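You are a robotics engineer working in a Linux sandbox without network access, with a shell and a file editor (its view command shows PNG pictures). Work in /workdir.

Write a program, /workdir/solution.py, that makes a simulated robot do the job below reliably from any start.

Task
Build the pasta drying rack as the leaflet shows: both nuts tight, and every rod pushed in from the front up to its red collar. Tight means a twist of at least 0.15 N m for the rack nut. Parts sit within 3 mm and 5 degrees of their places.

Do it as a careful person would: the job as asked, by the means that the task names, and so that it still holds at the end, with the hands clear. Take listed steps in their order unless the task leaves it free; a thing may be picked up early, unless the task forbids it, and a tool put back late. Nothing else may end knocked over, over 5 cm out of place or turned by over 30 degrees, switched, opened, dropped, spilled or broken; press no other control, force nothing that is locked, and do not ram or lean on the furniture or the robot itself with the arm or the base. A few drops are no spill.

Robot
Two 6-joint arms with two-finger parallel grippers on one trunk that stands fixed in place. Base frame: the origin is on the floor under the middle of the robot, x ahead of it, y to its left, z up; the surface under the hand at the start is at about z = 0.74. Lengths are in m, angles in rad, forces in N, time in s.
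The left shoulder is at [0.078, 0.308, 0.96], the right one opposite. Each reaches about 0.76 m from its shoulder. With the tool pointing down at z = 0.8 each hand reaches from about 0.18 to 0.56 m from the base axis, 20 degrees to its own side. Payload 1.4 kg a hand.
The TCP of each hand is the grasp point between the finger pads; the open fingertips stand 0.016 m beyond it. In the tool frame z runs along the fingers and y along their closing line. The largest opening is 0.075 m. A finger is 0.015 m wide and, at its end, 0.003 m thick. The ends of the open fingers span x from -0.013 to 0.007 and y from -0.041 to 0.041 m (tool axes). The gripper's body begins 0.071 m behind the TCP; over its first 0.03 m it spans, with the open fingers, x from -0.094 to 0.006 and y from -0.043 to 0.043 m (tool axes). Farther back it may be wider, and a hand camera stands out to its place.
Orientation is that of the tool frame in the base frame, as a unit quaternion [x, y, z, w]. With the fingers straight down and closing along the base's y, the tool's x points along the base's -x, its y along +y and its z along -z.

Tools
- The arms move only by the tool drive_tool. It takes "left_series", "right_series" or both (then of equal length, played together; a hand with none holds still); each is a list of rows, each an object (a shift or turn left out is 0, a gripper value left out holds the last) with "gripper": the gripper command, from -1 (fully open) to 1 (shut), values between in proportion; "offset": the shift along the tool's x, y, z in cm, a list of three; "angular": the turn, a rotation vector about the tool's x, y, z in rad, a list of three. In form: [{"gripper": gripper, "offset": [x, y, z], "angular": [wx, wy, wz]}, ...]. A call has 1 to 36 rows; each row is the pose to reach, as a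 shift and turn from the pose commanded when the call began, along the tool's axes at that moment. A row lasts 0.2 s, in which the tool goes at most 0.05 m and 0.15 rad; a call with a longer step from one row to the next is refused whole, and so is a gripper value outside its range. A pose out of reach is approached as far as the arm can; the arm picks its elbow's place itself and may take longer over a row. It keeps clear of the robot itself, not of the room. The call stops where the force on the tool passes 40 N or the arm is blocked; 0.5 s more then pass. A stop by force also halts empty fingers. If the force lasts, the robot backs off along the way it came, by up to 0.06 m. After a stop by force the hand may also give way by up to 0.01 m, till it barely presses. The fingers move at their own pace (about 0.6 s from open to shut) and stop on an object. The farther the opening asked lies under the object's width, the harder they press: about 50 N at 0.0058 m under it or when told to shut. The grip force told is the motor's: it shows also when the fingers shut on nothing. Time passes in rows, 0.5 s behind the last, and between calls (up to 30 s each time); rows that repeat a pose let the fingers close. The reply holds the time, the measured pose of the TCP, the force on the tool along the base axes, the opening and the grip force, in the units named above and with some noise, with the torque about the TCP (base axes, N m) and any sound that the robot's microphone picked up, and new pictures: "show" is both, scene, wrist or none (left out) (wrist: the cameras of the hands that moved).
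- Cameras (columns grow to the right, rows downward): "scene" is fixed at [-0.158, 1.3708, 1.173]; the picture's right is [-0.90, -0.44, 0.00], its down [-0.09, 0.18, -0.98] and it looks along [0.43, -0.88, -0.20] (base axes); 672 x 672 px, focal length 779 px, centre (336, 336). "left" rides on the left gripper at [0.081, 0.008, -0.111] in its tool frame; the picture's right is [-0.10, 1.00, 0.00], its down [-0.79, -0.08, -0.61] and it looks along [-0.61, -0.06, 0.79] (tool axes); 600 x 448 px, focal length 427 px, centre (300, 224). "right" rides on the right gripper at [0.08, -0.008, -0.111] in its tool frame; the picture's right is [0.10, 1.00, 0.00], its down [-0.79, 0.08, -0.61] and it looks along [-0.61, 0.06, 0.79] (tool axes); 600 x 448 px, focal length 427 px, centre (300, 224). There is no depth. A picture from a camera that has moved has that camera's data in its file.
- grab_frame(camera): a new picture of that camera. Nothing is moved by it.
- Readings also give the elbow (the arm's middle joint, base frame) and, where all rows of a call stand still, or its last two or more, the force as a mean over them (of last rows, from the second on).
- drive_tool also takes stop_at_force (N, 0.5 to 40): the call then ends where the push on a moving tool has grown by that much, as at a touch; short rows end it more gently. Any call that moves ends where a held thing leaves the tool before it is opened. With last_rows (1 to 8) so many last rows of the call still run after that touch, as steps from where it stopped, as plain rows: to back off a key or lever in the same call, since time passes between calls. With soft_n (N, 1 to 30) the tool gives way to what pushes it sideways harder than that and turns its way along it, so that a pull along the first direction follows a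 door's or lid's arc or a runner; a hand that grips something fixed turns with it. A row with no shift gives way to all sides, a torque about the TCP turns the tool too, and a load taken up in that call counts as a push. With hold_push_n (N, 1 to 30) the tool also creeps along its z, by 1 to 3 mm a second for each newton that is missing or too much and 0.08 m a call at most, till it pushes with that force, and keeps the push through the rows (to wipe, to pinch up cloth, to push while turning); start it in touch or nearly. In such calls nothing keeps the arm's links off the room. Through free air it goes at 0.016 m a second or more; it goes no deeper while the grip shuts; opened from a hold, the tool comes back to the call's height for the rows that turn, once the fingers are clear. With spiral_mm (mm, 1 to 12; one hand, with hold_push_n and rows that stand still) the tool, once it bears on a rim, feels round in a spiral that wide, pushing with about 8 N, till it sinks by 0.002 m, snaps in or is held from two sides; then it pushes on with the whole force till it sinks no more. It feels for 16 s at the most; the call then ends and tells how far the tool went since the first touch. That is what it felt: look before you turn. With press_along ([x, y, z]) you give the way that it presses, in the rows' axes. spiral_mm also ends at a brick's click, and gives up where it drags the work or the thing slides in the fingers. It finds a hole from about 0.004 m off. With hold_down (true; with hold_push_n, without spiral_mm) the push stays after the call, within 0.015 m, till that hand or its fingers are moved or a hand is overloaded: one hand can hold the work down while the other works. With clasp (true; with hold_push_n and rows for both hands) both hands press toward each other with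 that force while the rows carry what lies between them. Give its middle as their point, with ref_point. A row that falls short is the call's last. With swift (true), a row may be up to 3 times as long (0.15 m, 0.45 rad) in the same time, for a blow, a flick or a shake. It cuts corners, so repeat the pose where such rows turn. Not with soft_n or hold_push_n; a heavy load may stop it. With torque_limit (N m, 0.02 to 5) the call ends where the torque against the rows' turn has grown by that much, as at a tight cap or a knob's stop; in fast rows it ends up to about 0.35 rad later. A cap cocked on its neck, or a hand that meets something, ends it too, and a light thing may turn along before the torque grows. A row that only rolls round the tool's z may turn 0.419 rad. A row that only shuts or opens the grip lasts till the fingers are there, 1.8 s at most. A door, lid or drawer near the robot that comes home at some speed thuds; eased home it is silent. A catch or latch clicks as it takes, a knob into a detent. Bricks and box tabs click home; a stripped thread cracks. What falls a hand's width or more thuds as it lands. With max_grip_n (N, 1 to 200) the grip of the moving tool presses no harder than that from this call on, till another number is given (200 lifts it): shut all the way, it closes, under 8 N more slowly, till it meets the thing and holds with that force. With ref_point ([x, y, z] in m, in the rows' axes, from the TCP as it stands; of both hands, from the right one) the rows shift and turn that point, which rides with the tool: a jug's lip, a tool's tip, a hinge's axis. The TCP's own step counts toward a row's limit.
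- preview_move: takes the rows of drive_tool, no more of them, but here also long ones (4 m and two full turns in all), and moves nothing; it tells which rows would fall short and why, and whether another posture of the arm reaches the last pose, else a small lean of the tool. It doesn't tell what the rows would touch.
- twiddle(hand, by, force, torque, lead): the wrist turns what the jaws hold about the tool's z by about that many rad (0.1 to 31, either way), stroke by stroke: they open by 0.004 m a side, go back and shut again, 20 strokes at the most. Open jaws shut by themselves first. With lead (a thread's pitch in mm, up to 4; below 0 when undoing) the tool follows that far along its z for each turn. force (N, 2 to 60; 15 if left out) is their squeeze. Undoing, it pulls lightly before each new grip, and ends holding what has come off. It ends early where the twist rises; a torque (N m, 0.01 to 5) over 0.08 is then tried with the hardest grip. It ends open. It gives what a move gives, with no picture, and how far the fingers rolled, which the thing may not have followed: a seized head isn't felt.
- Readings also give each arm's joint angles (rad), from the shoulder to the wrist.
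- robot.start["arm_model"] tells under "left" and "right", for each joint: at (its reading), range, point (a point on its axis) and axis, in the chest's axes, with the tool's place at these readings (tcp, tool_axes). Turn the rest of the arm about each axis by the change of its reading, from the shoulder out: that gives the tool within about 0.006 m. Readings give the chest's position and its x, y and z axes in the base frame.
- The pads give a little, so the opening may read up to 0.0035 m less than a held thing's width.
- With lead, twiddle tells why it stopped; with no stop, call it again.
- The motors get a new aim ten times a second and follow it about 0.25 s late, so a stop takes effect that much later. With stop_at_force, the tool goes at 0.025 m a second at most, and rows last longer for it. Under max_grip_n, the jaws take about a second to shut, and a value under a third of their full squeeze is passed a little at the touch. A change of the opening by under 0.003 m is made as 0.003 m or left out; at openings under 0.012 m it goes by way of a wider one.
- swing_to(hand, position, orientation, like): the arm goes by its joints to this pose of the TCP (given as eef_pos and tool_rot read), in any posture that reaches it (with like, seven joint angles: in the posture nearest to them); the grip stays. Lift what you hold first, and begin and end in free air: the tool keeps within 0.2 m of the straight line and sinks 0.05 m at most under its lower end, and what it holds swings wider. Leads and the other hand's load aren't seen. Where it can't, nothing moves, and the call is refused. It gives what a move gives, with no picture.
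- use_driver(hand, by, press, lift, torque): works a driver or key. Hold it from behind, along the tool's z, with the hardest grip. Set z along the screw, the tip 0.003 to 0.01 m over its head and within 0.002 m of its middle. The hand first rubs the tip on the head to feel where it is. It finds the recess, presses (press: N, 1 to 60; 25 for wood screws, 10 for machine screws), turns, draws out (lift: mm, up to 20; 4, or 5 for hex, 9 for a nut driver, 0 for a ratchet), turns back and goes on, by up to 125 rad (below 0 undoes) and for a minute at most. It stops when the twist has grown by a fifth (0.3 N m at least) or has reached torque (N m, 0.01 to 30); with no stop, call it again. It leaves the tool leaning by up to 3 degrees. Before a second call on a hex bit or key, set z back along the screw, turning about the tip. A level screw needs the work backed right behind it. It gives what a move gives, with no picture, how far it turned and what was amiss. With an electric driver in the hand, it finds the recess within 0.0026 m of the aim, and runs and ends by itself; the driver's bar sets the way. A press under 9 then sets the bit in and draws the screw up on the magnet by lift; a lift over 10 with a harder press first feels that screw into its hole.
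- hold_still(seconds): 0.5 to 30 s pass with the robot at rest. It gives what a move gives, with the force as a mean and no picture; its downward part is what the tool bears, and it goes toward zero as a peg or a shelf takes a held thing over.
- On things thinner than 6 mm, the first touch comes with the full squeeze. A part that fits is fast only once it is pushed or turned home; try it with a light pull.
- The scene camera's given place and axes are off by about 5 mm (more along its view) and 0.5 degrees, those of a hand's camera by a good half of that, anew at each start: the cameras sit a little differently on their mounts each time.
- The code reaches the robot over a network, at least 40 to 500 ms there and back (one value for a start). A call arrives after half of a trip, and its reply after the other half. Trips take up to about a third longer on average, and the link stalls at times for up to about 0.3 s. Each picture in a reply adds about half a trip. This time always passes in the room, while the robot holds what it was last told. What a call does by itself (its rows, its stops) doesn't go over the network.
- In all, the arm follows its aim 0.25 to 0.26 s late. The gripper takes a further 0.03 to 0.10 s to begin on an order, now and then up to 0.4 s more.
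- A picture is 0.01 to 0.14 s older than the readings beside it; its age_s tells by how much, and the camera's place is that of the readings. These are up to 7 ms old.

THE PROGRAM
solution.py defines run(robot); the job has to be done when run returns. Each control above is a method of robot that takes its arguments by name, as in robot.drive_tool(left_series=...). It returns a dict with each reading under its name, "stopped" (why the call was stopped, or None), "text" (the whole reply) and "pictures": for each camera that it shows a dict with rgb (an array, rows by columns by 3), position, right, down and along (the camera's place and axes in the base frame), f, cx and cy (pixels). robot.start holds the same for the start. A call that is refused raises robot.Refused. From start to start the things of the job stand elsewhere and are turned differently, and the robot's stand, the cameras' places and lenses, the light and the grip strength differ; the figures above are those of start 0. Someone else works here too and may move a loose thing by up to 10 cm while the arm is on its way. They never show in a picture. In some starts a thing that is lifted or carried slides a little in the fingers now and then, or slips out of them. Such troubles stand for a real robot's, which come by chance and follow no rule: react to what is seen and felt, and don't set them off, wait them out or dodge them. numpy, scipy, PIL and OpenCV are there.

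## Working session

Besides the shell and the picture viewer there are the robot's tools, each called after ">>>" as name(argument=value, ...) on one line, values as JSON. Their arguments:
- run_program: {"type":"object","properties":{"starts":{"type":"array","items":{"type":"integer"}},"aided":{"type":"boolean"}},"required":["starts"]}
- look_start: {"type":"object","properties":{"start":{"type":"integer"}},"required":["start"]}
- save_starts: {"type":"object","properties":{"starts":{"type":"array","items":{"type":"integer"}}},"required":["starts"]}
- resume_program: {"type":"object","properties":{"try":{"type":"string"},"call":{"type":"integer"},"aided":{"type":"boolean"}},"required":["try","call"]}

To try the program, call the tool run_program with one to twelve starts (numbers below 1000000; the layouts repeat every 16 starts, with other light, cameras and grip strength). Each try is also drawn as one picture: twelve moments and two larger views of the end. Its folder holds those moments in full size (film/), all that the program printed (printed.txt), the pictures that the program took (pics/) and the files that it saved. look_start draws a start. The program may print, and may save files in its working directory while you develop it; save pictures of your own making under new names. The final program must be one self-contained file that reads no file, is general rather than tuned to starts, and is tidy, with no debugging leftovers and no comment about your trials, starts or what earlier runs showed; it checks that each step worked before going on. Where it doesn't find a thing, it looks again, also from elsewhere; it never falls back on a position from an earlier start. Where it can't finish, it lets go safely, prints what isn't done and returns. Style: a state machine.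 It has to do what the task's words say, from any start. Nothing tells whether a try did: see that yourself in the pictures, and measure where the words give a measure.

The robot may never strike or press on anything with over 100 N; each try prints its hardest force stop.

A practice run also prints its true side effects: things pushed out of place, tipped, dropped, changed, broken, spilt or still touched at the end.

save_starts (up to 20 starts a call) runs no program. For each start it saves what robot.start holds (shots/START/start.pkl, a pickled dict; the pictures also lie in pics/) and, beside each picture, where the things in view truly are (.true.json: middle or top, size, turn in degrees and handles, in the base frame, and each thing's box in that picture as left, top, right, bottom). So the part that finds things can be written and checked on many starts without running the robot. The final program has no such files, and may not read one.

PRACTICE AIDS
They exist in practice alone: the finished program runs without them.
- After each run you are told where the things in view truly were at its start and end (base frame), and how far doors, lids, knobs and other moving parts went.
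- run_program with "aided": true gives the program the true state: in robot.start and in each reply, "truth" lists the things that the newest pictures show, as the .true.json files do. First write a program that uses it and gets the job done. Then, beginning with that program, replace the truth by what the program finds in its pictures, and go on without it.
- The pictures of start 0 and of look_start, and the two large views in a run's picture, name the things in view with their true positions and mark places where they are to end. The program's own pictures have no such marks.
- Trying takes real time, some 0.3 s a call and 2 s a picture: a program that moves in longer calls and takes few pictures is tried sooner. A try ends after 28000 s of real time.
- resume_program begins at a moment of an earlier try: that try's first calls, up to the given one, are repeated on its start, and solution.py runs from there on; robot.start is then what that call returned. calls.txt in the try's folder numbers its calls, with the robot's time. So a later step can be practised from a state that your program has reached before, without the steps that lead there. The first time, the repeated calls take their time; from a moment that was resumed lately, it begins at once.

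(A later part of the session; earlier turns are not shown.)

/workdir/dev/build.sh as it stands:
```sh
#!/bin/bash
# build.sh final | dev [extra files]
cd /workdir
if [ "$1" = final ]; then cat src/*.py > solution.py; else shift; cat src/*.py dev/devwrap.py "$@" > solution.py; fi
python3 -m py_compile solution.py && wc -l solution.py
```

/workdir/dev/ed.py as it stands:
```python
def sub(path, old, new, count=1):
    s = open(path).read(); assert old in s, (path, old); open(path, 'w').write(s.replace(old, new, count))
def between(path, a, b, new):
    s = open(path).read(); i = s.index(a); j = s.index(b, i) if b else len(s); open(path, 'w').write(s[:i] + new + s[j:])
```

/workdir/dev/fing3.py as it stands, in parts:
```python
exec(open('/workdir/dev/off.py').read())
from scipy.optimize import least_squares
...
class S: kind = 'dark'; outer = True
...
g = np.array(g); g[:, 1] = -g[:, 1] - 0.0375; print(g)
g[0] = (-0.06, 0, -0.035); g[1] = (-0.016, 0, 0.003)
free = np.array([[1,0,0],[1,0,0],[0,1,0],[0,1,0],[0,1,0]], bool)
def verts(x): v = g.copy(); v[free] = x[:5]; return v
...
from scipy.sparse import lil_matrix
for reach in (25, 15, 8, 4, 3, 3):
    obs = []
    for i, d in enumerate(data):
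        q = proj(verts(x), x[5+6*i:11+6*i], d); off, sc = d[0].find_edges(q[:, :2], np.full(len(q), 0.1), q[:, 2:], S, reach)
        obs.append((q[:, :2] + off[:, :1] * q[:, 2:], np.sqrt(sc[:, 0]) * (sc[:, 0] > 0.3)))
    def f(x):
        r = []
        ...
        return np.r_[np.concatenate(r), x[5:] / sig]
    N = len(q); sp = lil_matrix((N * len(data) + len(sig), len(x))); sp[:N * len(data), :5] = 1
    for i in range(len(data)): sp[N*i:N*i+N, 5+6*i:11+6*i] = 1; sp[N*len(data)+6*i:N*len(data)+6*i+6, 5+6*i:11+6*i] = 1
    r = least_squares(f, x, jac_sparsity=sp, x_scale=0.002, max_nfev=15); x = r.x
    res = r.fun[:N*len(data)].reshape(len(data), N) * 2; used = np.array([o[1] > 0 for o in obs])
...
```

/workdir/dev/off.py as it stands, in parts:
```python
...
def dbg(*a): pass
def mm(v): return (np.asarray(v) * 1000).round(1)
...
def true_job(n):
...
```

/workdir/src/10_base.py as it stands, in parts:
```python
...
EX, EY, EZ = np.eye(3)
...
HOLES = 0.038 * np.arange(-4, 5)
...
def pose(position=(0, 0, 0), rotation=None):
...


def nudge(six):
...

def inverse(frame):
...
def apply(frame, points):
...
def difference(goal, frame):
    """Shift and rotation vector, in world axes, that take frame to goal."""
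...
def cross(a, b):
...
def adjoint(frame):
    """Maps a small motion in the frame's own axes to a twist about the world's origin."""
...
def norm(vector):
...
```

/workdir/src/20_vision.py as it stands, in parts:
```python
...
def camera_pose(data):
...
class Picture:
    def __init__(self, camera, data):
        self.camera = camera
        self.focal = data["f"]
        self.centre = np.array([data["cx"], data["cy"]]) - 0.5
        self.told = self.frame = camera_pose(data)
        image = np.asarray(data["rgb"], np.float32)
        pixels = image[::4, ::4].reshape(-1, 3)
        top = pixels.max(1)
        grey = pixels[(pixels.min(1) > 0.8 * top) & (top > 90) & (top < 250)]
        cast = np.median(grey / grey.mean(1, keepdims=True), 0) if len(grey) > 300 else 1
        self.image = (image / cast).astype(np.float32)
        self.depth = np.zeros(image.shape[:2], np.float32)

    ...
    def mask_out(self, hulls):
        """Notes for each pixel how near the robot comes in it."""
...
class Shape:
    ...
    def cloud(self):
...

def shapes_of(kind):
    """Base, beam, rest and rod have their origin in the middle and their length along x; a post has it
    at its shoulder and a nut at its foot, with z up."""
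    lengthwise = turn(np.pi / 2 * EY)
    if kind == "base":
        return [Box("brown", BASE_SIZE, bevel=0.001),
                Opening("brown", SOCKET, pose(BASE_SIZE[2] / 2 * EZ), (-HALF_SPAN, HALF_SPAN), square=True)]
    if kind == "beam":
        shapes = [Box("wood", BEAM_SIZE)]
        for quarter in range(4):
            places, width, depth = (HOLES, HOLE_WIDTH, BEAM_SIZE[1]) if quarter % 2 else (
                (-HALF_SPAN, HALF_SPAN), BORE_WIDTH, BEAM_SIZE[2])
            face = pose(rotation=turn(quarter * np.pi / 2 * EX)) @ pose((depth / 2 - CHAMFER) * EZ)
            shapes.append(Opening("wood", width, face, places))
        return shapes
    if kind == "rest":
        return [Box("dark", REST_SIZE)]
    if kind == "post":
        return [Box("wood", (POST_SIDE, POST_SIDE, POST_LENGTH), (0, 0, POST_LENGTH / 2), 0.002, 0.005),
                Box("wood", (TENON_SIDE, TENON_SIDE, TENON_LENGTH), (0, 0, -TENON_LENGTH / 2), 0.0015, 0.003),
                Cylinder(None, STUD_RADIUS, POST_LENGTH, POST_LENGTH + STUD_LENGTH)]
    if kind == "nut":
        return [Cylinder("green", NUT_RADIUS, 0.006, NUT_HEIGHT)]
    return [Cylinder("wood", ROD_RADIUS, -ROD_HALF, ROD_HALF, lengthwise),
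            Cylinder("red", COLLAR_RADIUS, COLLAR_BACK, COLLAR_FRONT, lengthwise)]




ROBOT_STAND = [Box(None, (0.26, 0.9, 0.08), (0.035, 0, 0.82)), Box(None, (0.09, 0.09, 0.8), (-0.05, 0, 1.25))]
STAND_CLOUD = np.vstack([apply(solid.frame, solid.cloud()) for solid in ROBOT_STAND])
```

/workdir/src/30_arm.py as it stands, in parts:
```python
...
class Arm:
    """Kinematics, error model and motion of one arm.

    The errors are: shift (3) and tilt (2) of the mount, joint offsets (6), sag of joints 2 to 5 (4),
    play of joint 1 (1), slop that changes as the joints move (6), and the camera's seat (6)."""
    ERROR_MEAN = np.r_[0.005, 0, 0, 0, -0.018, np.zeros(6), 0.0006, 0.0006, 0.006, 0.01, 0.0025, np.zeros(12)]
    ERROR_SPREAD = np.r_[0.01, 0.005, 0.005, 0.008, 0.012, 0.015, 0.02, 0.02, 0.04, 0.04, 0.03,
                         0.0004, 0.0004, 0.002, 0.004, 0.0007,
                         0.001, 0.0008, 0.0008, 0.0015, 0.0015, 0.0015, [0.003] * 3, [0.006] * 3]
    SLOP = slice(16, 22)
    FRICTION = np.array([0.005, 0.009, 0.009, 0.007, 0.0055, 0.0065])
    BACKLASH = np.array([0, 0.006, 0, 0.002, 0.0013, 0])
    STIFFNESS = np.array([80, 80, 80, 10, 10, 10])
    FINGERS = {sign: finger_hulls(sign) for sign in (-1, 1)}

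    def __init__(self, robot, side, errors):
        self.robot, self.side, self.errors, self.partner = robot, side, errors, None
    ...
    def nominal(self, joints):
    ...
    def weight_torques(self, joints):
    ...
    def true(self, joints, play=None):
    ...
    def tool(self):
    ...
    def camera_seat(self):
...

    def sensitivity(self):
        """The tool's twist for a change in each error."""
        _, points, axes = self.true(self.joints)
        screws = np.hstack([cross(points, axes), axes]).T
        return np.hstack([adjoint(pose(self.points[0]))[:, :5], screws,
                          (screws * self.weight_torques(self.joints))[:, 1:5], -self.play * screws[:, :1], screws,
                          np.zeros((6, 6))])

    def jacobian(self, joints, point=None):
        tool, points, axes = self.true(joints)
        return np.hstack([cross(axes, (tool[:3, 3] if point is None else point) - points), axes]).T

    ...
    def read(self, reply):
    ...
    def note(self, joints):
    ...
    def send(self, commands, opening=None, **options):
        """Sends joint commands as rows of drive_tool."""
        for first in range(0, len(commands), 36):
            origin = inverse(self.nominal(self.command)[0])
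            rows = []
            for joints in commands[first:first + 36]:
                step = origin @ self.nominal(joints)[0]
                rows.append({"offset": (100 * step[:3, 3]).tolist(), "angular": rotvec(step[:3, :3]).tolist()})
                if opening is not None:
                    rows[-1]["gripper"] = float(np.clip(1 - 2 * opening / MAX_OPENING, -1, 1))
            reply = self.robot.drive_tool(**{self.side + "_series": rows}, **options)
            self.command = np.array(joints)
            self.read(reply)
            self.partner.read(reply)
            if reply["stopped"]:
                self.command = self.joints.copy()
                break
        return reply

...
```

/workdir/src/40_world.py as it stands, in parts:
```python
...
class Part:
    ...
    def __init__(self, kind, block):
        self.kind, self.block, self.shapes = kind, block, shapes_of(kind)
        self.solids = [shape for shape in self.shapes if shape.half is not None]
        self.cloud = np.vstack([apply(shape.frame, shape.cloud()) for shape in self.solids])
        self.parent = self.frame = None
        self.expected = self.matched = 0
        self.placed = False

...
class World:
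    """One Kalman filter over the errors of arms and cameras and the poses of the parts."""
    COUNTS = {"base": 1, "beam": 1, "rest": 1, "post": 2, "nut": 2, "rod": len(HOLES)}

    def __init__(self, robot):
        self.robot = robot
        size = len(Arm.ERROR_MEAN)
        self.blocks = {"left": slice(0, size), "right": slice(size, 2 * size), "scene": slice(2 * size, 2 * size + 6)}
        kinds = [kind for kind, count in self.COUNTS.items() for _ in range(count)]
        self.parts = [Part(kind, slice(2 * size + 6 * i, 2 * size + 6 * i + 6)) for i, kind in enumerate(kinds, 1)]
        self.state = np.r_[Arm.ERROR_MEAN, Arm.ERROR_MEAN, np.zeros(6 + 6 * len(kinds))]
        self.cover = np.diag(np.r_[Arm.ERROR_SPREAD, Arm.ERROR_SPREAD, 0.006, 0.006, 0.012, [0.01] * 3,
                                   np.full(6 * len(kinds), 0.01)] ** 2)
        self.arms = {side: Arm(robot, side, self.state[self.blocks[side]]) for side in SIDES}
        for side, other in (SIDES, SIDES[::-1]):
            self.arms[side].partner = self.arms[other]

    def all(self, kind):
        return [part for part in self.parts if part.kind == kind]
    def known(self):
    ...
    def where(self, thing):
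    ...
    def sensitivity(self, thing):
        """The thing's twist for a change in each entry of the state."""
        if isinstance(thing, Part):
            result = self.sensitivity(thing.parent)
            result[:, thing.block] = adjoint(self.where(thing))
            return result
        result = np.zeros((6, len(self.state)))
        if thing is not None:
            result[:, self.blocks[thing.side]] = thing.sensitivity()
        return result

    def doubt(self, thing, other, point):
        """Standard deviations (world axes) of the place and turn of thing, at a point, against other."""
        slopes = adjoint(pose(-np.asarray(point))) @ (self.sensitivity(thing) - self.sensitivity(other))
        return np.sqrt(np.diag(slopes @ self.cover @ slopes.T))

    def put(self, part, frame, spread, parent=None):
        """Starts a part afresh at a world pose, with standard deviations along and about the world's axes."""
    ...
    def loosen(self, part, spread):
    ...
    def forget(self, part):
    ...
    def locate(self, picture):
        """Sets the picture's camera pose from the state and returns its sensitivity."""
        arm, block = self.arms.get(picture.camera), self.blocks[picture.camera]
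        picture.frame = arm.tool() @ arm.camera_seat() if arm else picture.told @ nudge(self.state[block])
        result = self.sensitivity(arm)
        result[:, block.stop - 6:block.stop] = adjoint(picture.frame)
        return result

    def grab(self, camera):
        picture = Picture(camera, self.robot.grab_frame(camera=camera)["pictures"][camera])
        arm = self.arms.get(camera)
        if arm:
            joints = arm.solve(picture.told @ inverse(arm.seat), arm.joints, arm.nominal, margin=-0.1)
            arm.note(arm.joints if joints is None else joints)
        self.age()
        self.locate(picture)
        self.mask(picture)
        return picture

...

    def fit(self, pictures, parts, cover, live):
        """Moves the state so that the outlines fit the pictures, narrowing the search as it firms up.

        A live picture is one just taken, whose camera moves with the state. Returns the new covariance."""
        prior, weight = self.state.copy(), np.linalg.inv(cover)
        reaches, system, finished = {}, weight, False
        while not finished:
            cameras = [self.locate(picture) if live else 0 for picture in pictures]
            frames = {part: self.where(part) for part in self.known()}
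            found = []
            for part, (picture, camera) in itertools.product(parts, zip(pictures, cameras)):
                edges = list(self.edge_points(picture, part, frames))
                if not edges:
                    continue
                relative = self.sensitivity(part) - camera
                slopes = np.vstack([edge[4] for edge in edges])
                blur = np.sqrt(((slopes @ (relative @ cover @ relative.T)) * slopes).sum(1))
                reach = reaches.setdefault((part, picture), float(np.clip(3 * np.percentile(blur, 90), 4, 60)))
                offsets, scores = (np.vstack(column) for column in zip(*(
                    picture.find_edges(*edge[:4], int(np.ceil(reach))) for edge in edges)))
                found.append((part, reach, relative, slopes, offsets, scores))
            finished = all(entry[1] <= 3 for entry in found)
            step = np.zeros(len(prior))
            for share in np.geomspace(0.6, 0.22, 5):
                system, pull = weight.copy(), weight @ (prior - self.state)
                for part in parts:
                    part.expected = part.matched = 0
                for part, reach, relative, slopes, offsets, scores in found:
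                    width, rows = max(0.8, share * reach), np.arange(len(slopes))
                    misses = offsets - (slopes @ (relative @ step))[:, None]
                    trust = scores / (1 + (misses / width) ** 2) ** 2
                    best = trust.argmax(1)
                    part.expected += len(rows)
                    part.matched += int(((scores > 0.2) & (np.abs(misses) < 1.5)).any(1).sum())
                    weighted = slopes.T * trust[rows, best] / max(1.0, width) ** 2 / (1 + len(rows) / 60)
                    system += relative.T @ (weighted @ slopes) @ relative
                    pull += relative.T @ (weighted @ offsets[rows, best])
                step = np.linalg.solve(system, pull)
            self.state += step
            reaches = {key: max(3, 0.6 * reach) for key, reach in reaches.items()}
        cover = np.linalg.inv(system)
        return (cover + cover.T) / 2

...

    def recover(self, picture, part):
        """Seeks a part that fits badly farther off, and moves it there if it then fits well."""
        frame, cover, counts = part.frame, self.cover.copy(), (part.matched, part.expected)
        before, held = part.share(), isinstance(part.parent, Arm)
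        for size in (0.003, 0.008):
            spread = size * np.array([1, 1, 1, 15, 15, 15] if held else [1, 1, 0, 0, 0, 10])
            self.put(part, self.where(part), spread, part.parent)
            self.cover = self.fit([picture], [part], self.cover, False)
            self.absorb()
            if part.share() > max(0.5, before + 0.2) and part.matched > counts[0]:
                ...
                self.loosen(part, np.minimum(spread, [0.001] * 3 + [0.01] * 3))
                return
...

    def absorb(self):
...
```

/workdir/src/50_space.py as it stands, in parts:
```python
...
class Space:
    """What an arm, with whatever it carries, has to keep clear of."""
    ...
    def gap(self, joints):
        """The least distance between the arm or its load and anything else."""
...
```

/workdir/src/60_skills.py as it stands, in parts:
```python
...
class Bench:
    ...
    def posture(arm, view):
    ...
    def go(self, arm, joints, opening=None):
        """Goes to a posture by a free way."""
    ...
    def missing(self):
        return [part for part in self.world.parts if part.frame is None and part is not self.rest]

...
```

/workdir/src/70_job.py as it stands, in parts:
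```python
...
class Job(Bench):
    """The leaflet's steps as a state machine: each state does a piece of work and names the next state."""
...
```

```bash
cd /workdir; python3 - <<'E'
exec(open('/workdir/dev/ed.py').read())
sub('dev/fing3.py', "r = least_squares(f, x, jac_sparsity=sp, x_scale=0.002, max_nfev=15); x = r.x", """from scipy.optimize._numdiff import approx_derivative
    for it in range(4):
        J = approx_derivative(f, x, method='2-point', abs_step=1e-6, sparsity=sp).toarray(); x = x - np.linalg.lstsq(J, f(x), rcond=None)[0]
    class r: fun = f(x)""")
sub('dev/fing3.py', "(25, 15, 8, 4, 3, 3)", "(25, 15, 8, 4, 3, 3, 3, 3)")
E
python3 dev/fing3.py | cut -c1-150 | sed -n '6,22p;26,30p'
```

```text
25 used 0.90 rms 2.16 [ 0.1 -1.5  2.2  0.8 -0.6 -0.1] [1.9 2.  4.  2.3 2.2 3.3]
15 used 0.92 rms 1.31 [ 0.  -2.2  2.7  1.1 -0.5 -0.4] [2.  2.  4.  1.5 1.8 2.2]
8 used 0.89 rms 0.71 [-0.  -2.2  2.3  1.1 -0.3 -0.3] [2.  1.9 3.7 1.3 1.5 1.7]
4 used 0.87 rms 0.50 [-0.  -2.   1.6  1.  -0.3 -0.3] [2.  1.9 3.6 1.2 1.3 1.4]
3 used 0.86 rms 0.46 [-0.  -1.8  1.3  0.9 -0.2 -0.3] [2.  1.9 3.5 1.1 1.3 1.2]
3 used 0.87 rms 0.46 [-0.  -1.7  1.3  0.9 -0.2 -0.3] [2.  1.8 3.5 1.1 1.3 1.2]
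3 used 0.87 rms 0.46 [-0.  -1.7  1.3  0.9 -0.2 -0.3] [2.  1.9 3.5 1.1 1.3 1.2]
3 used 0.86 rms 0.46 [-0.  -1.7  1.3  0.9 -0.2 -0.3] [2.  1.9 3.5 1.1 1.3 1.2]
[[-0.0423  0.     -0.035 ]
 [-0.0174  0.      0.003 ]
 [ 0.006   0.0034  0.0169]
 [ 0.006   0.0061 -0.0036]
 [ 0.006   0.0188 -0.0364]]
[ 0.2 -0.1 -0.1 -0.1 -0.1 -0.  -0.  -0.  -0.   0.   0.   0.1  0.2  0.2 -0.3 -0.1  0.1  0.2  0.3  0.5  0.6  0.7 -0.3 -0.4 -0.4 -0.5 -0.3 -0.2 -0.1  0. 
  0.3  0.3  0.4 -0.  -0.2 -0.2 -0.2 -0.2 -0.2 -0.1 -0.2 -0.1 -0.1 -0.  -0.   0.   0.1 -0.4 -0.3 -0.1  0.1  0.3  0.5  0.6  0.8 -0.3 -0.5 -0.5 -0.5 -0.5
 -0.1 -0.   0.1  0.2  0.3  0.4]
[0.7 1.  1.  1.  1.  1.  1.  0.9 0.9 0.9 0.8 0.8 0.8 0.8 0.8 0.8 0.8 0.8 0.8 0.9 0.9 0.9 0.8 0.8 0.8 0.8 0.8 0.7 0.8 0.9 0.8 0.7 0.8 0.8 0.8 0.9 0.7 0
```

```bash
cd /workdir; python3 - <<'E'
s = open('dev/fing3.py').read()
s = s.replace("[0,1,0],[0,1,0],[0,1,0]]", "[1,1,0],[1,1,0],[1,1,0]]").replace("[[1,0,0],[1,0,0],", "[[1,1,0],[1,1,0],").replace("x[:5]", "x[:10]").replace("5+6*i:11+6*i", "10+6*i:16+6*i").replace("x[5:]", "x[10:]").replace(", :5] = 1", ", :10] = 1").replace("g[0] = (-0.06, 0, -0.035)", "g[0] = (-0.042, 0, -0.035)")
open('dev/fing3.py', 'w').write(s)
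E
python3 dev/fing3.py | cut -c1-150 | sed -n '12,21p'
```

```text
3 used 0.84 rms 0.23 [-0.  -0.1  0.1  0.1 -0.3 -0.3] [2.  2.  3.8 1.2 1.2 1.5]
3 used 0.84 rms 0.23 [-0.  -0.1  0.1  0.1 -0.3 -0.3] [2.  2.  3.8 1.2 1.2 1.5]
[[-0.0657  0.0054 -0.035 ]
 [-0.0302  0.0029  0.003 ]
 [ 0.0006  0.0066  0.0169]
 [ 0.0002  0.0106 -0.0036]
 [ 0.0011  0.0233 -0.0364]]
[ 0.1  0.   0.1  0.1  0.1  0.   0.1  0.   0.1  0.1  0.   0.   0.   0.  -0.  -0.  -0.   0.1  0.1  0.   0.   0.1  0.  -0.  -0.   0.   0.1  0.1  0.   0. 
  0.   0.   0.   0.1 -0.  -0.1 -0.1 -0.1  0.   0.   0.  -0.   0.  -0.1 -0.  -0.   0.  -0.  -0.  -0.   0.  -0.   0.1  0.   0.1 -0.  -0.  -0.1 -0.  -0.1
 -0.   0.   0.1 -0.   0.   0. ]
```

```bash
cd /workdir; cat > /tmp/e.py <<'E'
exec(open('/workdir/dev/ed.py').read())
f='src/20_vision.py'
sub(f, '''def shapes_of(kind):''', '''class Fingers(Shape):
    """The outline of the fully open fingers, in the tool's axes, as the hand's own camera sees it."""
    EDGES = np.array([((-0.0657, 0.0429, -0.035), (-0.0302, 0.0404, 0.003)),
                      ((0.0006, 0.0441, 0.0169), (0.0002, 0.0481, -0.0036)),
                      ((0.0002, 0.0481, -0.0036), (0.0011, 0.0608, -0.0364))])

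    def outline(self, eye):
        return [(np.linspace(*edge * [1, sign, 1], 16)[2:-2], np.tile((edge[1] - edge[0]) * [1, sign, 1], (12, 1)),
                 np.tile(out * sign * EY, (12, 1))) for sign in (-1, 1) for edge, out in zip(self.EDGES, (-1, 1, 1))]


def shapes_of(kind):''')
sub(f, '''    if kind == "rest":''', '''    if kind == "fingers":
        return [Fingers("dark", np.eye(4))]
    if kind == "rest":''')
sub(f, '''        self.told = self.frame = camera_pose(data)
''', '''        self.told = self.frame = camera_pose(data)
        self.posture = None
''')
sub(f, "\n\n\n\n\nROBOT_STAND", "\n\n\nROBOT_STAND")
f='src/30_arm.py'
sub(f, "[0.003] * 3, [0.006] * 3]", "0.002, 0.002, 0.004, [0.005] * 3]")
between(f, "    def sensitivity(self):", "    def jacobian(", '''    def sensitivity(self, joints, play):
        """The tool's twist for a change in each error."""
        _, points, axes = self.true(joints, play)
        screws = np.hstack([cross(points, axes), axes]).T
        return np.hstack([adjoint(pose(self.points[0]))[:, :5], screws,
                          (screws * self.weight_torques(joints))[:, 1:5], -play * screws[:, :1], screws,
                          np.zeros((6, 6))])

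''')
sub(f, '''        for first in range(0, len(commands), 36):
            origin = inverse(self.nominal(self.command)[0])
            rows = []
            for joints in commands[first:first + 36]:''', '''        steps = []
        for old, new in zip([self.command] + commands, commands):
            change = difference(self.nominal(new)[0], self.nominal(old)[0])
            steps += list(np.linspace(old, new, int(max(norm(change[:3]) / 0.045, norm(change[3:]) / 0.135)) + 2)[1:])
        for first in range(0, len(steps), 36):
            origin = inverse(self.nominal(self.command)[0])
            rows = []
            for joints in steps[first:first + 36]:''')
f='src/40_world.py'
sub(f, "self.cloud = np.vstack([apply(shape.frame, shape.cloud()) for shape in self.solids])", "self.cloud = np.vstack([np.zeros(3)] + [apply(shape.frame, shape.cloud()) for shape in self.solids])")
sub(f, '''"rod": len(HOLES)}''', '''"rod": len(HOLES), "fingers": 1}''')
sub(f, '''            self.arms[side].partner = self.arms[other]
''', '''            self.arms[side].partner = self.arms[other]
        self.first_belief = self.state.copy(), self.cover.copy()
''')
sub(f, "= thing.sensitivity()", "= thing.sensitivity(thing.joints, thing.play)")
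between(f, "        picture.frame = arm.tool() @ arm.camera_seat()", "    def grab(", '''        result = np.zeros((6, len(self.state)))
        if arm:
            picture.frame = arm.true(*picture.posture)[0] @ arm.camera_seat()
            result[:, block] = arm.sensitivity(*picture.posture)
        else:
            picture.frame = picture.told @ nudge(self.state[block])
        result[:, block.stop - 6:block.stop] = adjoint(picture.frame)
        return result

''')
sub(f, '''            arm.note(arm.joints if joints is None else joints)
''', '''            arm.note(arm.joints if joints is None else joints)
            picture.posture = arm.joints, arm.play
''')
sub(f, "def fit(self, pictures, parts, cover, live):", "def fit(self, pictures, parts, cover, live, prior=None, widest=60, worth=1.0):")
sub(f, '''        A live picture is one just taken, whose camera moves with the state. Returns the new covariance."""
        prior, weight = self.state.copy(), np.linalg.inv(cover)''', '''        The cameras of live pictures move with the state. Returns the new covariance."""
        prior, weight = self.state.copy() if prior is None else prior, np.linalg.inv(cover)''')
sub(f, "90), 4, 60)))", "90), 4, widest)))")
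sub(f, "weighted = slopes.T * trust[rows, best] /", "weighted = slopes.T * worth * trust[rows, best] /")
sub(f, '''    def recover(self''', '''    def fit_seat(self, arm, pictures):
        """Corrects the seat of a hand's camera by where the open fingers show in its pictures."""
        fingers, picture = self.all("fingers")[0], self.grab(arm.side)
        picture.image = np.max([picture.image] + [other.image for other in pictures], 0)
        picture.mask_out([])
        self.put(fingers, arm.tool(), [0.0004] * 3 + [0.003] * 3, arm)
        self.cover = self.fit([picture], [fingers], self.cover, True, widest=25)
        dbg('seat', arm.side, mm(arm.errors[22:]), fingers.matched, fingers.expected)
        self.state[fingers.block] = 0
        self.forget(fingers)
        self.first_belief = self.state.copy(), self.cover.copy()

    def calibrate(self, pictures, widest):
        """Fits the arms, the cameras and the parts on the table to all pictures at once, from the first belief on."""
        prior, self.cover = self.first_belief[0], self.first_belief[1].copy()
        for part in self.known():
            self.loosen(part, np.zeros(6))
            self.put(part, self.where(part), [0.03, 0.03, 0.0002, 0.001, 0.001, 0.1])
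        self.cover = self.fit(pictures, self.known(), self.cover, True, prior, widest, 0.1)
        self.absorb()
        for picture in pictures:
            self.locate(picture)

    def recover(self''')
sub(f, "            self.loosen(part, np.zeros(6))\n", "")
sub('src/60_skills.py', "if part.frame is None and part is not self.rest]", 'if part.frame is None and part.kind not in ("rest", "fingers")]')
E
python3 /tmp/e.py; cat > dev/x6.py <<'E'

def dev_main(robot):
    job = Job(robot); world = job.world
    views = [((0.27, 0.30, 0.98), -35, 15, 0), ((0.28, 0.15, 0.97), -10, 10, 0), ((0.30, 0.12, 1.02), -50, 45, -50), ((0.33, 0.18, 1.0), -30, 40, 40),
             ((0.28, 0.28, 0.92), -40, 55, 0), ((0.27, 0.30, 0.90), -10, 0, 0), ((0.30, 0.38, 0.93), 10, 15, 0), ((0.30, 0.45, 0.98), 10, 10, -60)]
    for arm in job.arms: job.go(arm, job.homes[arm], 0.075)
    world.grab('scene')
    for arm in job.arms:
        for view in views:
            q = job.posture(arm, view)
            if q is None: dbg('no', view); continue
            job.go(arm, q); world.grab(arm.side)
        job.go(arm, job.homes[arm])
E
cat > /tmp/v.py <<'E'
exec(open('/workdir/dev/off.py').read())
src = open('dev/x6.py').read(); views = eval(src[src.index('views = ')+8:src.index('    for arm')])
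for v in views:
    gs = []
    for n in range(16):
        job = true_job(n)
        for a in job.arms: a.joints = job.homes[a]
        for a in job.arms:
            q = job.posture(a, v); gs.append(-1 if q is None else Space(job.world, a).gap(q))
    print(v, mm(min(gs)), q)
E
python3 /tmp/v.py
```

```text
((0.27, 0.3, 0.98), -35, 15, 0) 30.0 [-0.002  -0.3072  2.073   1.1615  1.4193 -0.5966]
((0.28, 0.15, 0.97), -10, 10, 0) 30.0 [ 0.5787 -0.0244  1.8766  1.1266  1.6308  0.4002]
((0.3, 0.12, 1.02), -50, 45, -50) 30.0 [ 0.3912 -0.4024  2.1767  0.6358  1.229   0.5236]
((0.33, 0.18, 1.0), -30, 40, 40) 30.0 [ 0.5118 -0.4245  2.217   0.6452  1.5568 -0.7015]
((0.28, 0.28, 0.92), -40, 55, 0) 30.0 [-0.3705 -0.6799  2.7027  0.5186  0.77   -0.8123]
((0.27, 0.3, 0.9), -10, 0, 0) 30.0 [ 0.03   -0.0236  2.18    0.9884  1.5706 -0.1445]
((0.3, 0.38, 0.93), 10, 15, 0) 30.0 [-0.3245 -0.1364  2.1441  0.8742  1.5369 -0.1463]
((0.3, 0.45, 0.98), 10, 10, -60) 30.0 [-0.6907  0.0288  1.7971  1.1602  1.4945  0.536 ]
```

```bash
cd /workdir; dev/build.sh dev dev/xl.py dev/x6.py
```

```text
1738 solution.py
```

>>> run_program(starts=[0,17,19,21,24,28,14,31], aided=true)

```text
start 0: the program ran to its end; ended at 71 s after 37 calls; force stops 0; side effects: none; picture: runs/011_start0/film.png
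truly, at the start (base frame, m): rack base middle [0.381, -0.014, 0.754], turned 89.0 degrees; rack post middle [0.501, 0.163, 0.87], turned -69.0 degrees; rack post middle [0.567, -0.005, 0.87], turned -69.0 degrees; rack beam middle [0.259, 0.018, 0.752], turned -95.0 degrees; drying rod middle [0.492, 0.373, 0.759], turned -105.0 degrees; drying rod middle [0.483, 0.339, 0.759], turned -105.0 degrees; drying rod middle [0.475, 0.308, 0.759], turned -105.0 degrees; drying rod middle [0.466, 0.276, 0.759], turned -105.0 degrees; drying rod middle [0.433, -0.31, 0.759], turned -105.0 degrees; drying rod middle [0.425, -0.342, 0.759], turned -105.0 degrees; drying rod middle [0.416, -0.374, 0.759], turned -105.0 degrees; drying rod middle [0.407, -0.406, 0.759], turned -105.0 degrees; drying rod middle [0.398, -0.439, 0.759], turned -105.0 degrees; rack nut middle [0.253, 0.316, 0.75], turned -93.0 degrees; rod cradle middle [0.479, 0.324, 0.75], turned -105.0 degrees; rod cradle middle [0.416, -0.374, 0.75], turned -105.0 degrees
truly, at the end (base frame, m): rack base middle [0.381, -0.014, 0.754], turned 89.0 degrees; rack post middle [0.501, 0.163, 0.87], turned -69.0 degrees; rack post middle [0.567, -0.005, 0.87], turned -69.0 degrees; rack beam middle [0.259, 0.018, 0.752], turned -95.0 degrees; drying rod middle [0.492, 0.373, 0.759], turned -105.0 degrees; drying rod middle [0.483, 0.339, 0.759], turned -105.0 degrees; drying rod middle [0.475, 0.308, 0.759], turned -105.0 degrees; drying rod middle [0.466, 0.276, 0.759], turned -105.0 degrees; drying rod middle [0.433, -0.31, 0.759], turned -105.0 degrees; drying rod middle [0.425, -0.342, 0.759], turned -105.0 degrees; drying rod middle [0.416, -0.374, 0.759], turned -105.0 degrees; drying rod middle [0.407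, -0.406, 0.759], turned -105.0 degrees; drying rod middle [0.398, -0.439, 0.759], turned -105.0 degrees; rack nut middle [0.253, 0.316, 0.75], turned -93.0 degrees; rod cradle middle [0.416, -0.374, 0.75], turned -105.0 degrees; rod cradle middle [0.479, 0.324, 0.75], turned -105.0 degrees

start 17: the program ran to its end; ended at 70 s after 37 calls; force stops 0; side effects: none; picture: runs/011_start17/film.png
truly, at the start (base frame, m): rack base middle [0.381, 0.093, 0.754], turned -89.0 degrees; rack post middle [0.512, 0.266, 0.87], turned -83.0 degrees; rack post middle [0.533, 0.087, 0.87], turned -83.0 degrees; rack beam middle [0.247, 0.085, 0.752], turned -86.0 degrees; drying rod middle [0.349, 0.527, 0.759], turned -61.0 degrees; drying rod middle [0.366, 0.497, 0.759], turned -61.0 degrees; drying rod middle [0.382, 0.468, 0.759], turned -61.0 degrees; drying rod middle [0.398, 0.439, 0.759], turned -61.0 degrees; drying rod middle [0.428, -0.209, 0.759], turned -101.0 degrees; drying rod middle [0.421, -0.241, 0.759], turned -101.0 degrees; drying rod middle [0.415, -0.274, 0.759], turned -101.0 degrees; drying rod middle [0.408, -0.306, 0.759], turned -101.0 degrees; drying rod middle [0.402, -0.34, 0.759], turned -101.0 degrees; rack nut middle [0.214, 0.418, 0.75], turned 84.0 degrees; rack nut middle [0.211, -0.165, 0.75], turned -74.0 degrees; post rest middle [0.523, 0.176, 0.753], turned -83.0 degrees
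truly, at the end (base frame, m): rack base middle [0.381, 0.093, 0.754], turned -89.0 degrees; rack post middle [0.512, 0.266, 0.87], turned -83.0 degrees; rack post middle [0.533, 0.087, 0.87], turned -83.0 degrees; rack beam middle [0.247, 0.085, 0.752], turned -86.0 degrees; drying rod middle [0.349, 0.527, 0.759], turned -61.0 degrees; drying rod middle [0.366, 0.497, 0.759], turned -61.0 degrees; drying rod middle [0.382, 0.468, 0.759], turned -61.0 degrees; drying rod middle [0.398, 0.439, 0.759], turned -61.0 degrees; drying rod middle [0.428, -0.209, 0.759], turned -101.0 degrees; drying rod middle [0.421, -0.241, 0.759], turned -101.0 degrees; drying rod middle [0.415, -0.274, 0.759], turned -101.0 degrees; drying rod middle [0.408, -0.306, 0.759], turned -101.0 degrees; drying rod middle [0.402, -0.34, 0.759], turned -101.0 degrees; rack nut middle [0.214, 0.418, 0.75], turned 84.0 degrees; rack nut middle [0.211, -0.165, 0.75], turned -74.0 degrees; rod cradle middle [0.373, 0.483, 0.75], turned -61.0 degrees

start 19: the program ran to its end; ended at 77 s after 37 calls; force stops 0; side effects: none; picture: runs/011_start19/film.png
truly, at the start (base frame, m): rack base middle [0.475, 0.031, 0.754], turned -89.0 degrees; rack post middle [0.674, 0.164, 0.87], turned -108.0 degrees; rack post middle [0.62, -0.007, 0.87], turned -108.0 degrees; rack beam middle [0.368, 0.031, 0.752], turned -85.0 degrees; drying rod middle [0.548, 0.418, 0.759], turned -90.0 degrees; drying rod middle [0.548, 0.384, 0.759], turned -90.0 degrees; drying rod middle [0.548, 0.351, 0.759], turned -90.0 degrees; drying rod middle [0.548, 0.318, 0.759], turned -90.0 degrees; drying rod middle [0.487, -0.255, 0.759], turned -82.0 degrees; drying rod middle [0.492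, -0.288, 0.759], turned -82.0 degrees; drying rod middle [0.496, -0.321, 0.759], turned -82.0 degrees; drying rod middle [0.501, -0.353, 0.759], turned -82.0 degrees; drying rod middle [0.505, -0.387, 0.759], turned -82.0 degrees; rack nut middle [0.329, 0.3, 0.75], turned -79.0 degrees; rack nut middle [0.313, -0.265, 0.75], turned -97.0 degrees; rod cradle middle [0.496, -0.321, 0.75], turned -82.0 degrees
truly, at the end (base frame, m): rack base middle [0.475, 0.031, 0.754], turned -89.0 degrees; rack post middle [0.674, 0.164, 0.87], turned -108.0 degrees; rack post middle [0.62, -0.007, 0.87], turned -108.0 degrees; rack beam middle [0.368, 0.031, 0.752], turned -85.0 degrees; drying rod middle [0.548, 0.418, 0.759], turned -90.0 degrees; drying rod middle [0.548, 0.384, 0.759], turned -90.0 degrees; drying rod middle [0.548, 0.351, 0.759], turned -90.0 degrees; drying rod middle [0.548, 0.318, 0.759], turned -90.0 degrees; drying rod middle [0.487, -0.255, 0.759], turned -82.0 degrees; drying rod middle [0.492, -0.288, 0.759], turned -82.0 degrees; drying rod middle [0.496, -0.321, 0.759], turned -82.0 degrees; drying rod middle [0.501, -0.353, 0.759], turned -82.0 degrees; drying rod middle [0.505, -0.387, 0.759], turned -82.0 degrees; rack nut middle [0.329, 0.3, 0.75], turned -79.0 degrees; rack nut middle [0.313, -0.265, 0.75], turned -97.0 degrees; rod cradle middle [0.496, -0.321, 0.75], turned -82.0 degrees

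start 21: the program ran to its end; ended at 69 s after 37 calls; force stops 0; side effects: none; picture: runs/011_start21/film.png
truly, at the start (base frame, m): rack base middle [0.368, 0.14, 0.754], turned -90.0 degrees; rack post middle [0.587, 0.223, 0.87], turned -107.0 degrees; rack post middle [0.534, 0.051, 0.87], turned -107.0 degrees; rack beam middle [0.243, 0.123, 0.752], turned -100.0 degrees; drying rod middle [0.369, 0.548, 0.759], turned -79.0 degrees; drying rod middle [0.376, 0.514, 0.759], turned -79.0 degrees; drying rod middle [0.382, 0.482, 0.759], turned -79.0 degrees; drying rod middle [0.388, 0.449, 0.759], turned -79.0 degrees; drying rod middle [0.439, -0.142, 0.759], turned -106.0 degrees; drying rod middle [0.43, -0.173, 0.759], turned -106.0 degrees; drying rod middle [0.421, -0.205, 0.759], turned -106.0 degrees; drying rod middle [0.413, -0.237, 0.759], turned -106.0 degrees; drying rod middle [0.403, -0.27, 0.759], turned -106.0 degrees; rack nut middle [0.198, 0.451, 0.75], turned -92.0 degrees; rack nut middle [0.251, -0.18, 0.75], turned -77.0 degrees; rod cradle middle [0.421, -0.206, 0.75], turned -106.0 degrees
truly, at the end (base frame, m): rack base middle [0.368, 0.14, 0.754], turned -90.0 degrees; rack post middle [0.587, 0.223, 0.87], turned -107.0 degrees; rack post middle [0.534, 0.051, 0.87], turned -107.0 degrees; rack beam middle [0.243, 0.123, 0.752], turned -100.0 degrees; drying rod middle [0.369, 0.548, 0.759], turned -79.0 degrees; drying rod middle [0.376, 0.514, 0.759], turned -79.0 degrees; drying rod middle [0.382, 0.482, 0.759], turned -79.0 degrees; drying rod middle [0.388, 0.449, 0.759], turned -79.0 degrees; drying rod middle [0.439, -0.142, 0.759], turned -106.0 degrees; drying rod middle [0.43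, -0.173, 0.759], turned -106.0 degrees; drying rod middle [0.421, -0.205, 0.759], turned -106.0 degrees; drying rod middle [0.413, -0.237, 0.759], turned -106.0 degrees; drying rod middle [0.403, -0.27, 0.759], turned -106.0 degrees; rack nut middle [0.198, 0.451, 0.75], turned -92.0 degrees; rack nut middle [0.251, -0.18, 0.75], turned -77.0 degrees; rod cradle middle [0.379, 0.498, 0.75], turned -79.0 degrees

start 24: the program ran to its end; ended at 64 s after 37 calls; force stops 0; side effects: none; picture: runs/011_start24/film.png
truly, at the start (base frame, m): rack base middle [0.392, 0.006, 0.754], turned -86.0 degrees; rack post middle [0.542, 0.054, 0.87], turned -86.0 degrees; rack post middle [0.553, -0.126, 0.87], turned -86.0 degrees; rack beam middle [0.246, 0.007, 0.752], turned -90.0 degrees; drying rod middle [0.476, 0.424, 0.759], turned -84.0 degrees; drying rod middle [0.479, 0.39, 0.759], turned -84.0 degrees; drying rod middle [0.482, 0.357, 0.759], turned -84.0 degrees; drying rod middle [0.486, 0.325, 0.759], turned -84.0 degrees; drying rod middle [0.5, -0.274, 0.759], turned -107.0 degrees; drying rod middle [0.49, -0.306, 0.759], turned -107.0 degrees; drying rod middle [0.481, -0.337, 0.759], turned -107.0 degrees; drying rod middle [0.471, -0.369, 0.759], turned -107.0 degrees; drying rod middle [0.461, -0.402, 0.759], turned -107.0 degrees; rack nut middle [0.291, 0.293, 0.75], turned -115.0 degrees; rack nut middle [0.266, -0.25, 0.75], turned -114.0 degrees; rod cradle middle [0.481, 0.375, 0.75], turned -84.0 degrees
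truly, at the end (base frame, m): rack base middle [0.392, 0.006, 0.754], turned -86.0 degrees; rack post middle [0.542, 0.054, 0.87], turned -86.0 degrees; rack post middle [0.553, -0.126, 0.87], turned -86.0 degrees; rack beam middle [0.246, 0.007, 0.752], turned -90.0 degrees; drying rod middle [0.476, 0.424, 0.759], turned -84.0 degrees; drying rod middle [0.479, 0.39, 0.759], turned -84.0 degrees; drying rod middle [0.482, 0.357, 0.759], turned -84.0 degrees; drying rod middle [0.486, 0.325, 0.759], turned -84.0 degrees; drying rod middle [0.5, -0.274, 0.759], turned -107.0 degrees; drying rod middle [0.49, -0.306, 0.759], turned -107.0 degrees; drying rod middle [0.481, -0.337, 0.759], turned -107.0 degrees; drying rod middle [0.471, -0.369, 0.759], turned -107.0 degrees; drying rod middle [0.461, -0.402, 0.759], turned -107.0 degrees; rack nut middle [0.291, 0.293, 0.75], turned -115.0 degrees; rod cradle middle [0.481, 0.375, 0.75], turned -84.0 degrees; rod cradle middle [0.48, -0.338, 0.75], turned -107.0 degrees

start 28: the program ran to its end; ended at 67 s after 37 calls; force stops 0; side effects: none; picture: runs/011_start28/film.png
truly, at the start (base frame, m): rack base middle [0.383, 0.125, 0.754], turned 91.0 degrees; rack post middle [0.561, 0.122, 0.87], turned -109.0 degrees; rack post middle [0.502, -0.048, 0.87], turned -109.0 degrees; rack beam middle [0.239, 0.098, 0.752], turned -91.0 degrees; drying rod middle [0.426, 0.494, 0.759], turned -96.0 degrees; drying rod middle [0.423, 0.46, 0.759], turned -96.0 degrees; drying rod middle [0.419, 0.427, 0.759], turned -96.0 degrees; drying rod middle [0.416, 0.395, 0.759], turned -96.0 degrees; drying rod middle [0.43, -0.169, 0.759], turned -100.0 degrees; drying rod middle [0.424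, -0.201, 0.759], turned -100.0 degrees; drying rod middle [0.418, -0.234, 0.759], turned -100.0 degrees; drying rod middle [0.412, -0.266, 0.759], turned -100.0 degrees; drying rod middle [0.406, -0.3, 0.759], turned -100.0 degrees; rack nut middle [0.26, 0.415, 0.75], turned -112.0 degrees; rod cradle middle [0.418, -0.234, 0.75], turned -100.0 degrees; post rest middle [0.531, 0.037, 0.753], turned -109.0 degrees
truly, at the end (base frame, m): rack base middle [0.383, 0.125, 0.754], turned 91.0 degrees; rack post middle [0.561, 0.122, 0.87], turned -109.0 degrees; rack post middle [0.502, -0.048, 0.87], turned -109.0 degrees; rack beam middle [0.239, 0.098, 0.752], turned -91.0 degrees; drying rod middle [0.426, 0.494, 0.759], turned -96.0 degrees; drying rod middle [0.423, 0.46, 0.759], turned -96.0 degrees; drying rod middle [0.419, 0.427, 0.759], turned -96.0 degrees; drying rod middle [0.416, 0.395, 0.759], turned -96.0 degrees; drying rod middle [0.43, -0.169, 0.759], turned -100.0 degrees; drying rod middle [0.424, -0.201, 0.759], turned -100.0 degrees; drying rod middle [0.418, -0.234, 0.759], turned -100.0 degrees; drying rod middle [0.412, -0.266, 0.759], turned -100.0 degrees; drying rod middle [0.406, -0.3, 0.759], turned -100.0 degrees; rack nut middle [0.26, 0.415, 0.75], turned -112.0 degrees; rod cradle middle [0.421, 0.445, 0.75], turned -96.0 degrees; rod cradle middle [0.418, -0.234, 0.75], turned -100.0 degrees

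start 14: the program ran to its end; ended at 66 s after 37 calls; force stops 0; side effects: none; picture: runs/011_start14/film.png
truly, at the start (base frame, m): rack base middle [0.498, 0.167, 0.754], turned -91.0 degrees; rack post middle [0.649, 0.161, 0.87], turned -96.0 degrees; rack post middle [0.631, -0.018, 0.87], turned -96.0 degrees; rack beam middle [0.337, 0.121, 0.752], turned -97.0 degrees; drying rod middle [0.541, 0.564, 0.759], turned -82.0 degrees; drying rod middle [0.545, 0.53, 0.759], turned -82.0 degrees; drying rod middle [0.55, 0.497, 0.759], turned -82.0 degrees; drying rod middle [0.554, 0.464, 0.759], turned -82.0 degrees; drying rod middle [0.574, -0.164, 0.759], turned -111.0 degrees; drying rod middle [0.562, -0.195, 0.759], turned -111.0 degrees; drying rod middle [0.55, -0.226, 0.759], turned -111.0 degrees; drying rod middle [0.538, -0.256, 0.759], turned -111.0 degrees; drying rod middle [0.526, -0.288, 0.759], turned -111.0 degrees; rack nut middle [0.386, 0.42, 0.75], turned -89.0 degrees; rack nut middle [0.41, -0.14, 0.75], turned -98.0 degrees; post rest middle [0.64, 0.071, 0.753], turned -96.0 degrees
truly, at the end (base frame, m): rack base middle [0.498, 0.167, 0.754], turned -91.0 degrees; rack post middle [0.649, 0.161, 0.87], turned -96.0 degrees; rack post middle [0.631, -0.018, 0.87], turned -96.0 degrees; rack beam middle [0.337, 0.121, 0.752], turned -97.0 degrees; drying rod middle [0.541, 0.564, 0.759], turned -82.0 degrees; drying rod middle [0.545, 0.53, 0.759], turned -82.0 degrees; drying rod middle [0.55, 0.497, 0.759], turned -82.0 degrees; drying rod middle [0.554, 0.464, 0.759], turned -82.0 degrees; drying rod middle [0.574, -0.164, 0.759], turned -111.0 degrees; drying rod middle [0.562, -0.195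, 0.759], turned -111.0 degrees; drying rod middle [0.55, -0.226, 0.759], turned -111.0 degrees; drying rod middle [0.538, -0.256, 0.759], turned -111.0 degrees; drying rod middle [0.526, -0.288, 0.759], turned -111.0 degrees; rack nut middle [0.386, 0.42, 0.75], turned -89.0 degrees; rod cradle middle [0.547, 0.514, 0.75], turned -82.0 degrees

start 31: the program ran to its end; ended at 75 s after 37 calls; force stops 0; side effects: none; picture: runs/011_start31/film.png
truly, at the start (base frame, m): rack base middle [0.508, -0.013, 0.754], turned -89.0 degrees; rack post middle [0.616, 0.11, 0.87], turned -89.0 degrees; rack post middle [0.619, -0.07, 0.87], turned -89.0 degrees; rack beam middle [0.356, -0.005, 0.752], turned -95.0 degrees; drying rod middle [0.575, 0.41, 0.759], turned -104.0 degrees; drying rod middle [0.567, 0.377, 0.759], turned -104.0 degrees; drying rod middle [0.558, 0.345, 0.759], turned -104.0 degrees; drying rod middle [0.55, 0.313, 0.759], turned -104.0 degrees; drying rod middle [0.578, -0.313, 0.759], turned -100.0 degrees; drying rod middle [0.573, -0.346, 0.759], turned -100.0 degrees; drying rod middle [0.567, -0.378, 0.759], turned -100.0 degrees; drying rod middle [0.561, -0.411, 0.759], turned -100.0 degrees; drying rod middle [0.555, -0.445, 0.759], turned -100.0 degrees; rack nut middle [0.373, 0.258, 0.75], turned -109.0 degrees; rack nut middle [0.353, -0.294, 0.75], turned -152.0 degrees; rod cradle middle [0.563, 0.362, 0.75], turned -104.0 degrees
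truly, at the end (base frame, m): rack base middle [0.508, -0.013, 0.754], turned -89.0 degrees; rack post middle [0.616, 0.11, 0.87], turned -89.0 degrees; rack post middle [0.619, -0.07, 0.87], turned -89.0 degrees; rack beam middle [0.356, -0.005, 0.752], turned -95.0 degrees; drying rod middle [0.575, 0.41, 0.759], turned -104.0 degrees; drying rod middle [0.567, 0.377, 0.759], turned -104.0 degrees; drying rod middle [0.558, 0.345, 0.759], turned -104.0 degrees; drying rod middle [0.55, 0.313, 0.759], turned -104.0 degrees; drying rod middle [0.578, -0.313, 0.759], turned -100.0 degrees; drying rod middle [0.573, -0.346, 0.759], turned -100.0 degrees; drying rod middle [0.567, -0.378, 0.759], turned -100.0 degrees; drying rod middle [0.561, -0.411, 0.759], turned -100.0 degrees; drying rod middle [0.555, -0.445, 0.759], turned -100.0 degrees; rack nut middle [0.373, 0.258, 0.75], turned -109.0 degrees; rack nut middle [0.353, -0.294, 0.75], turned -152.0 degrees; rod cradle middle [0.567, -0.379, 0.75], turned -100.0 degrees
```

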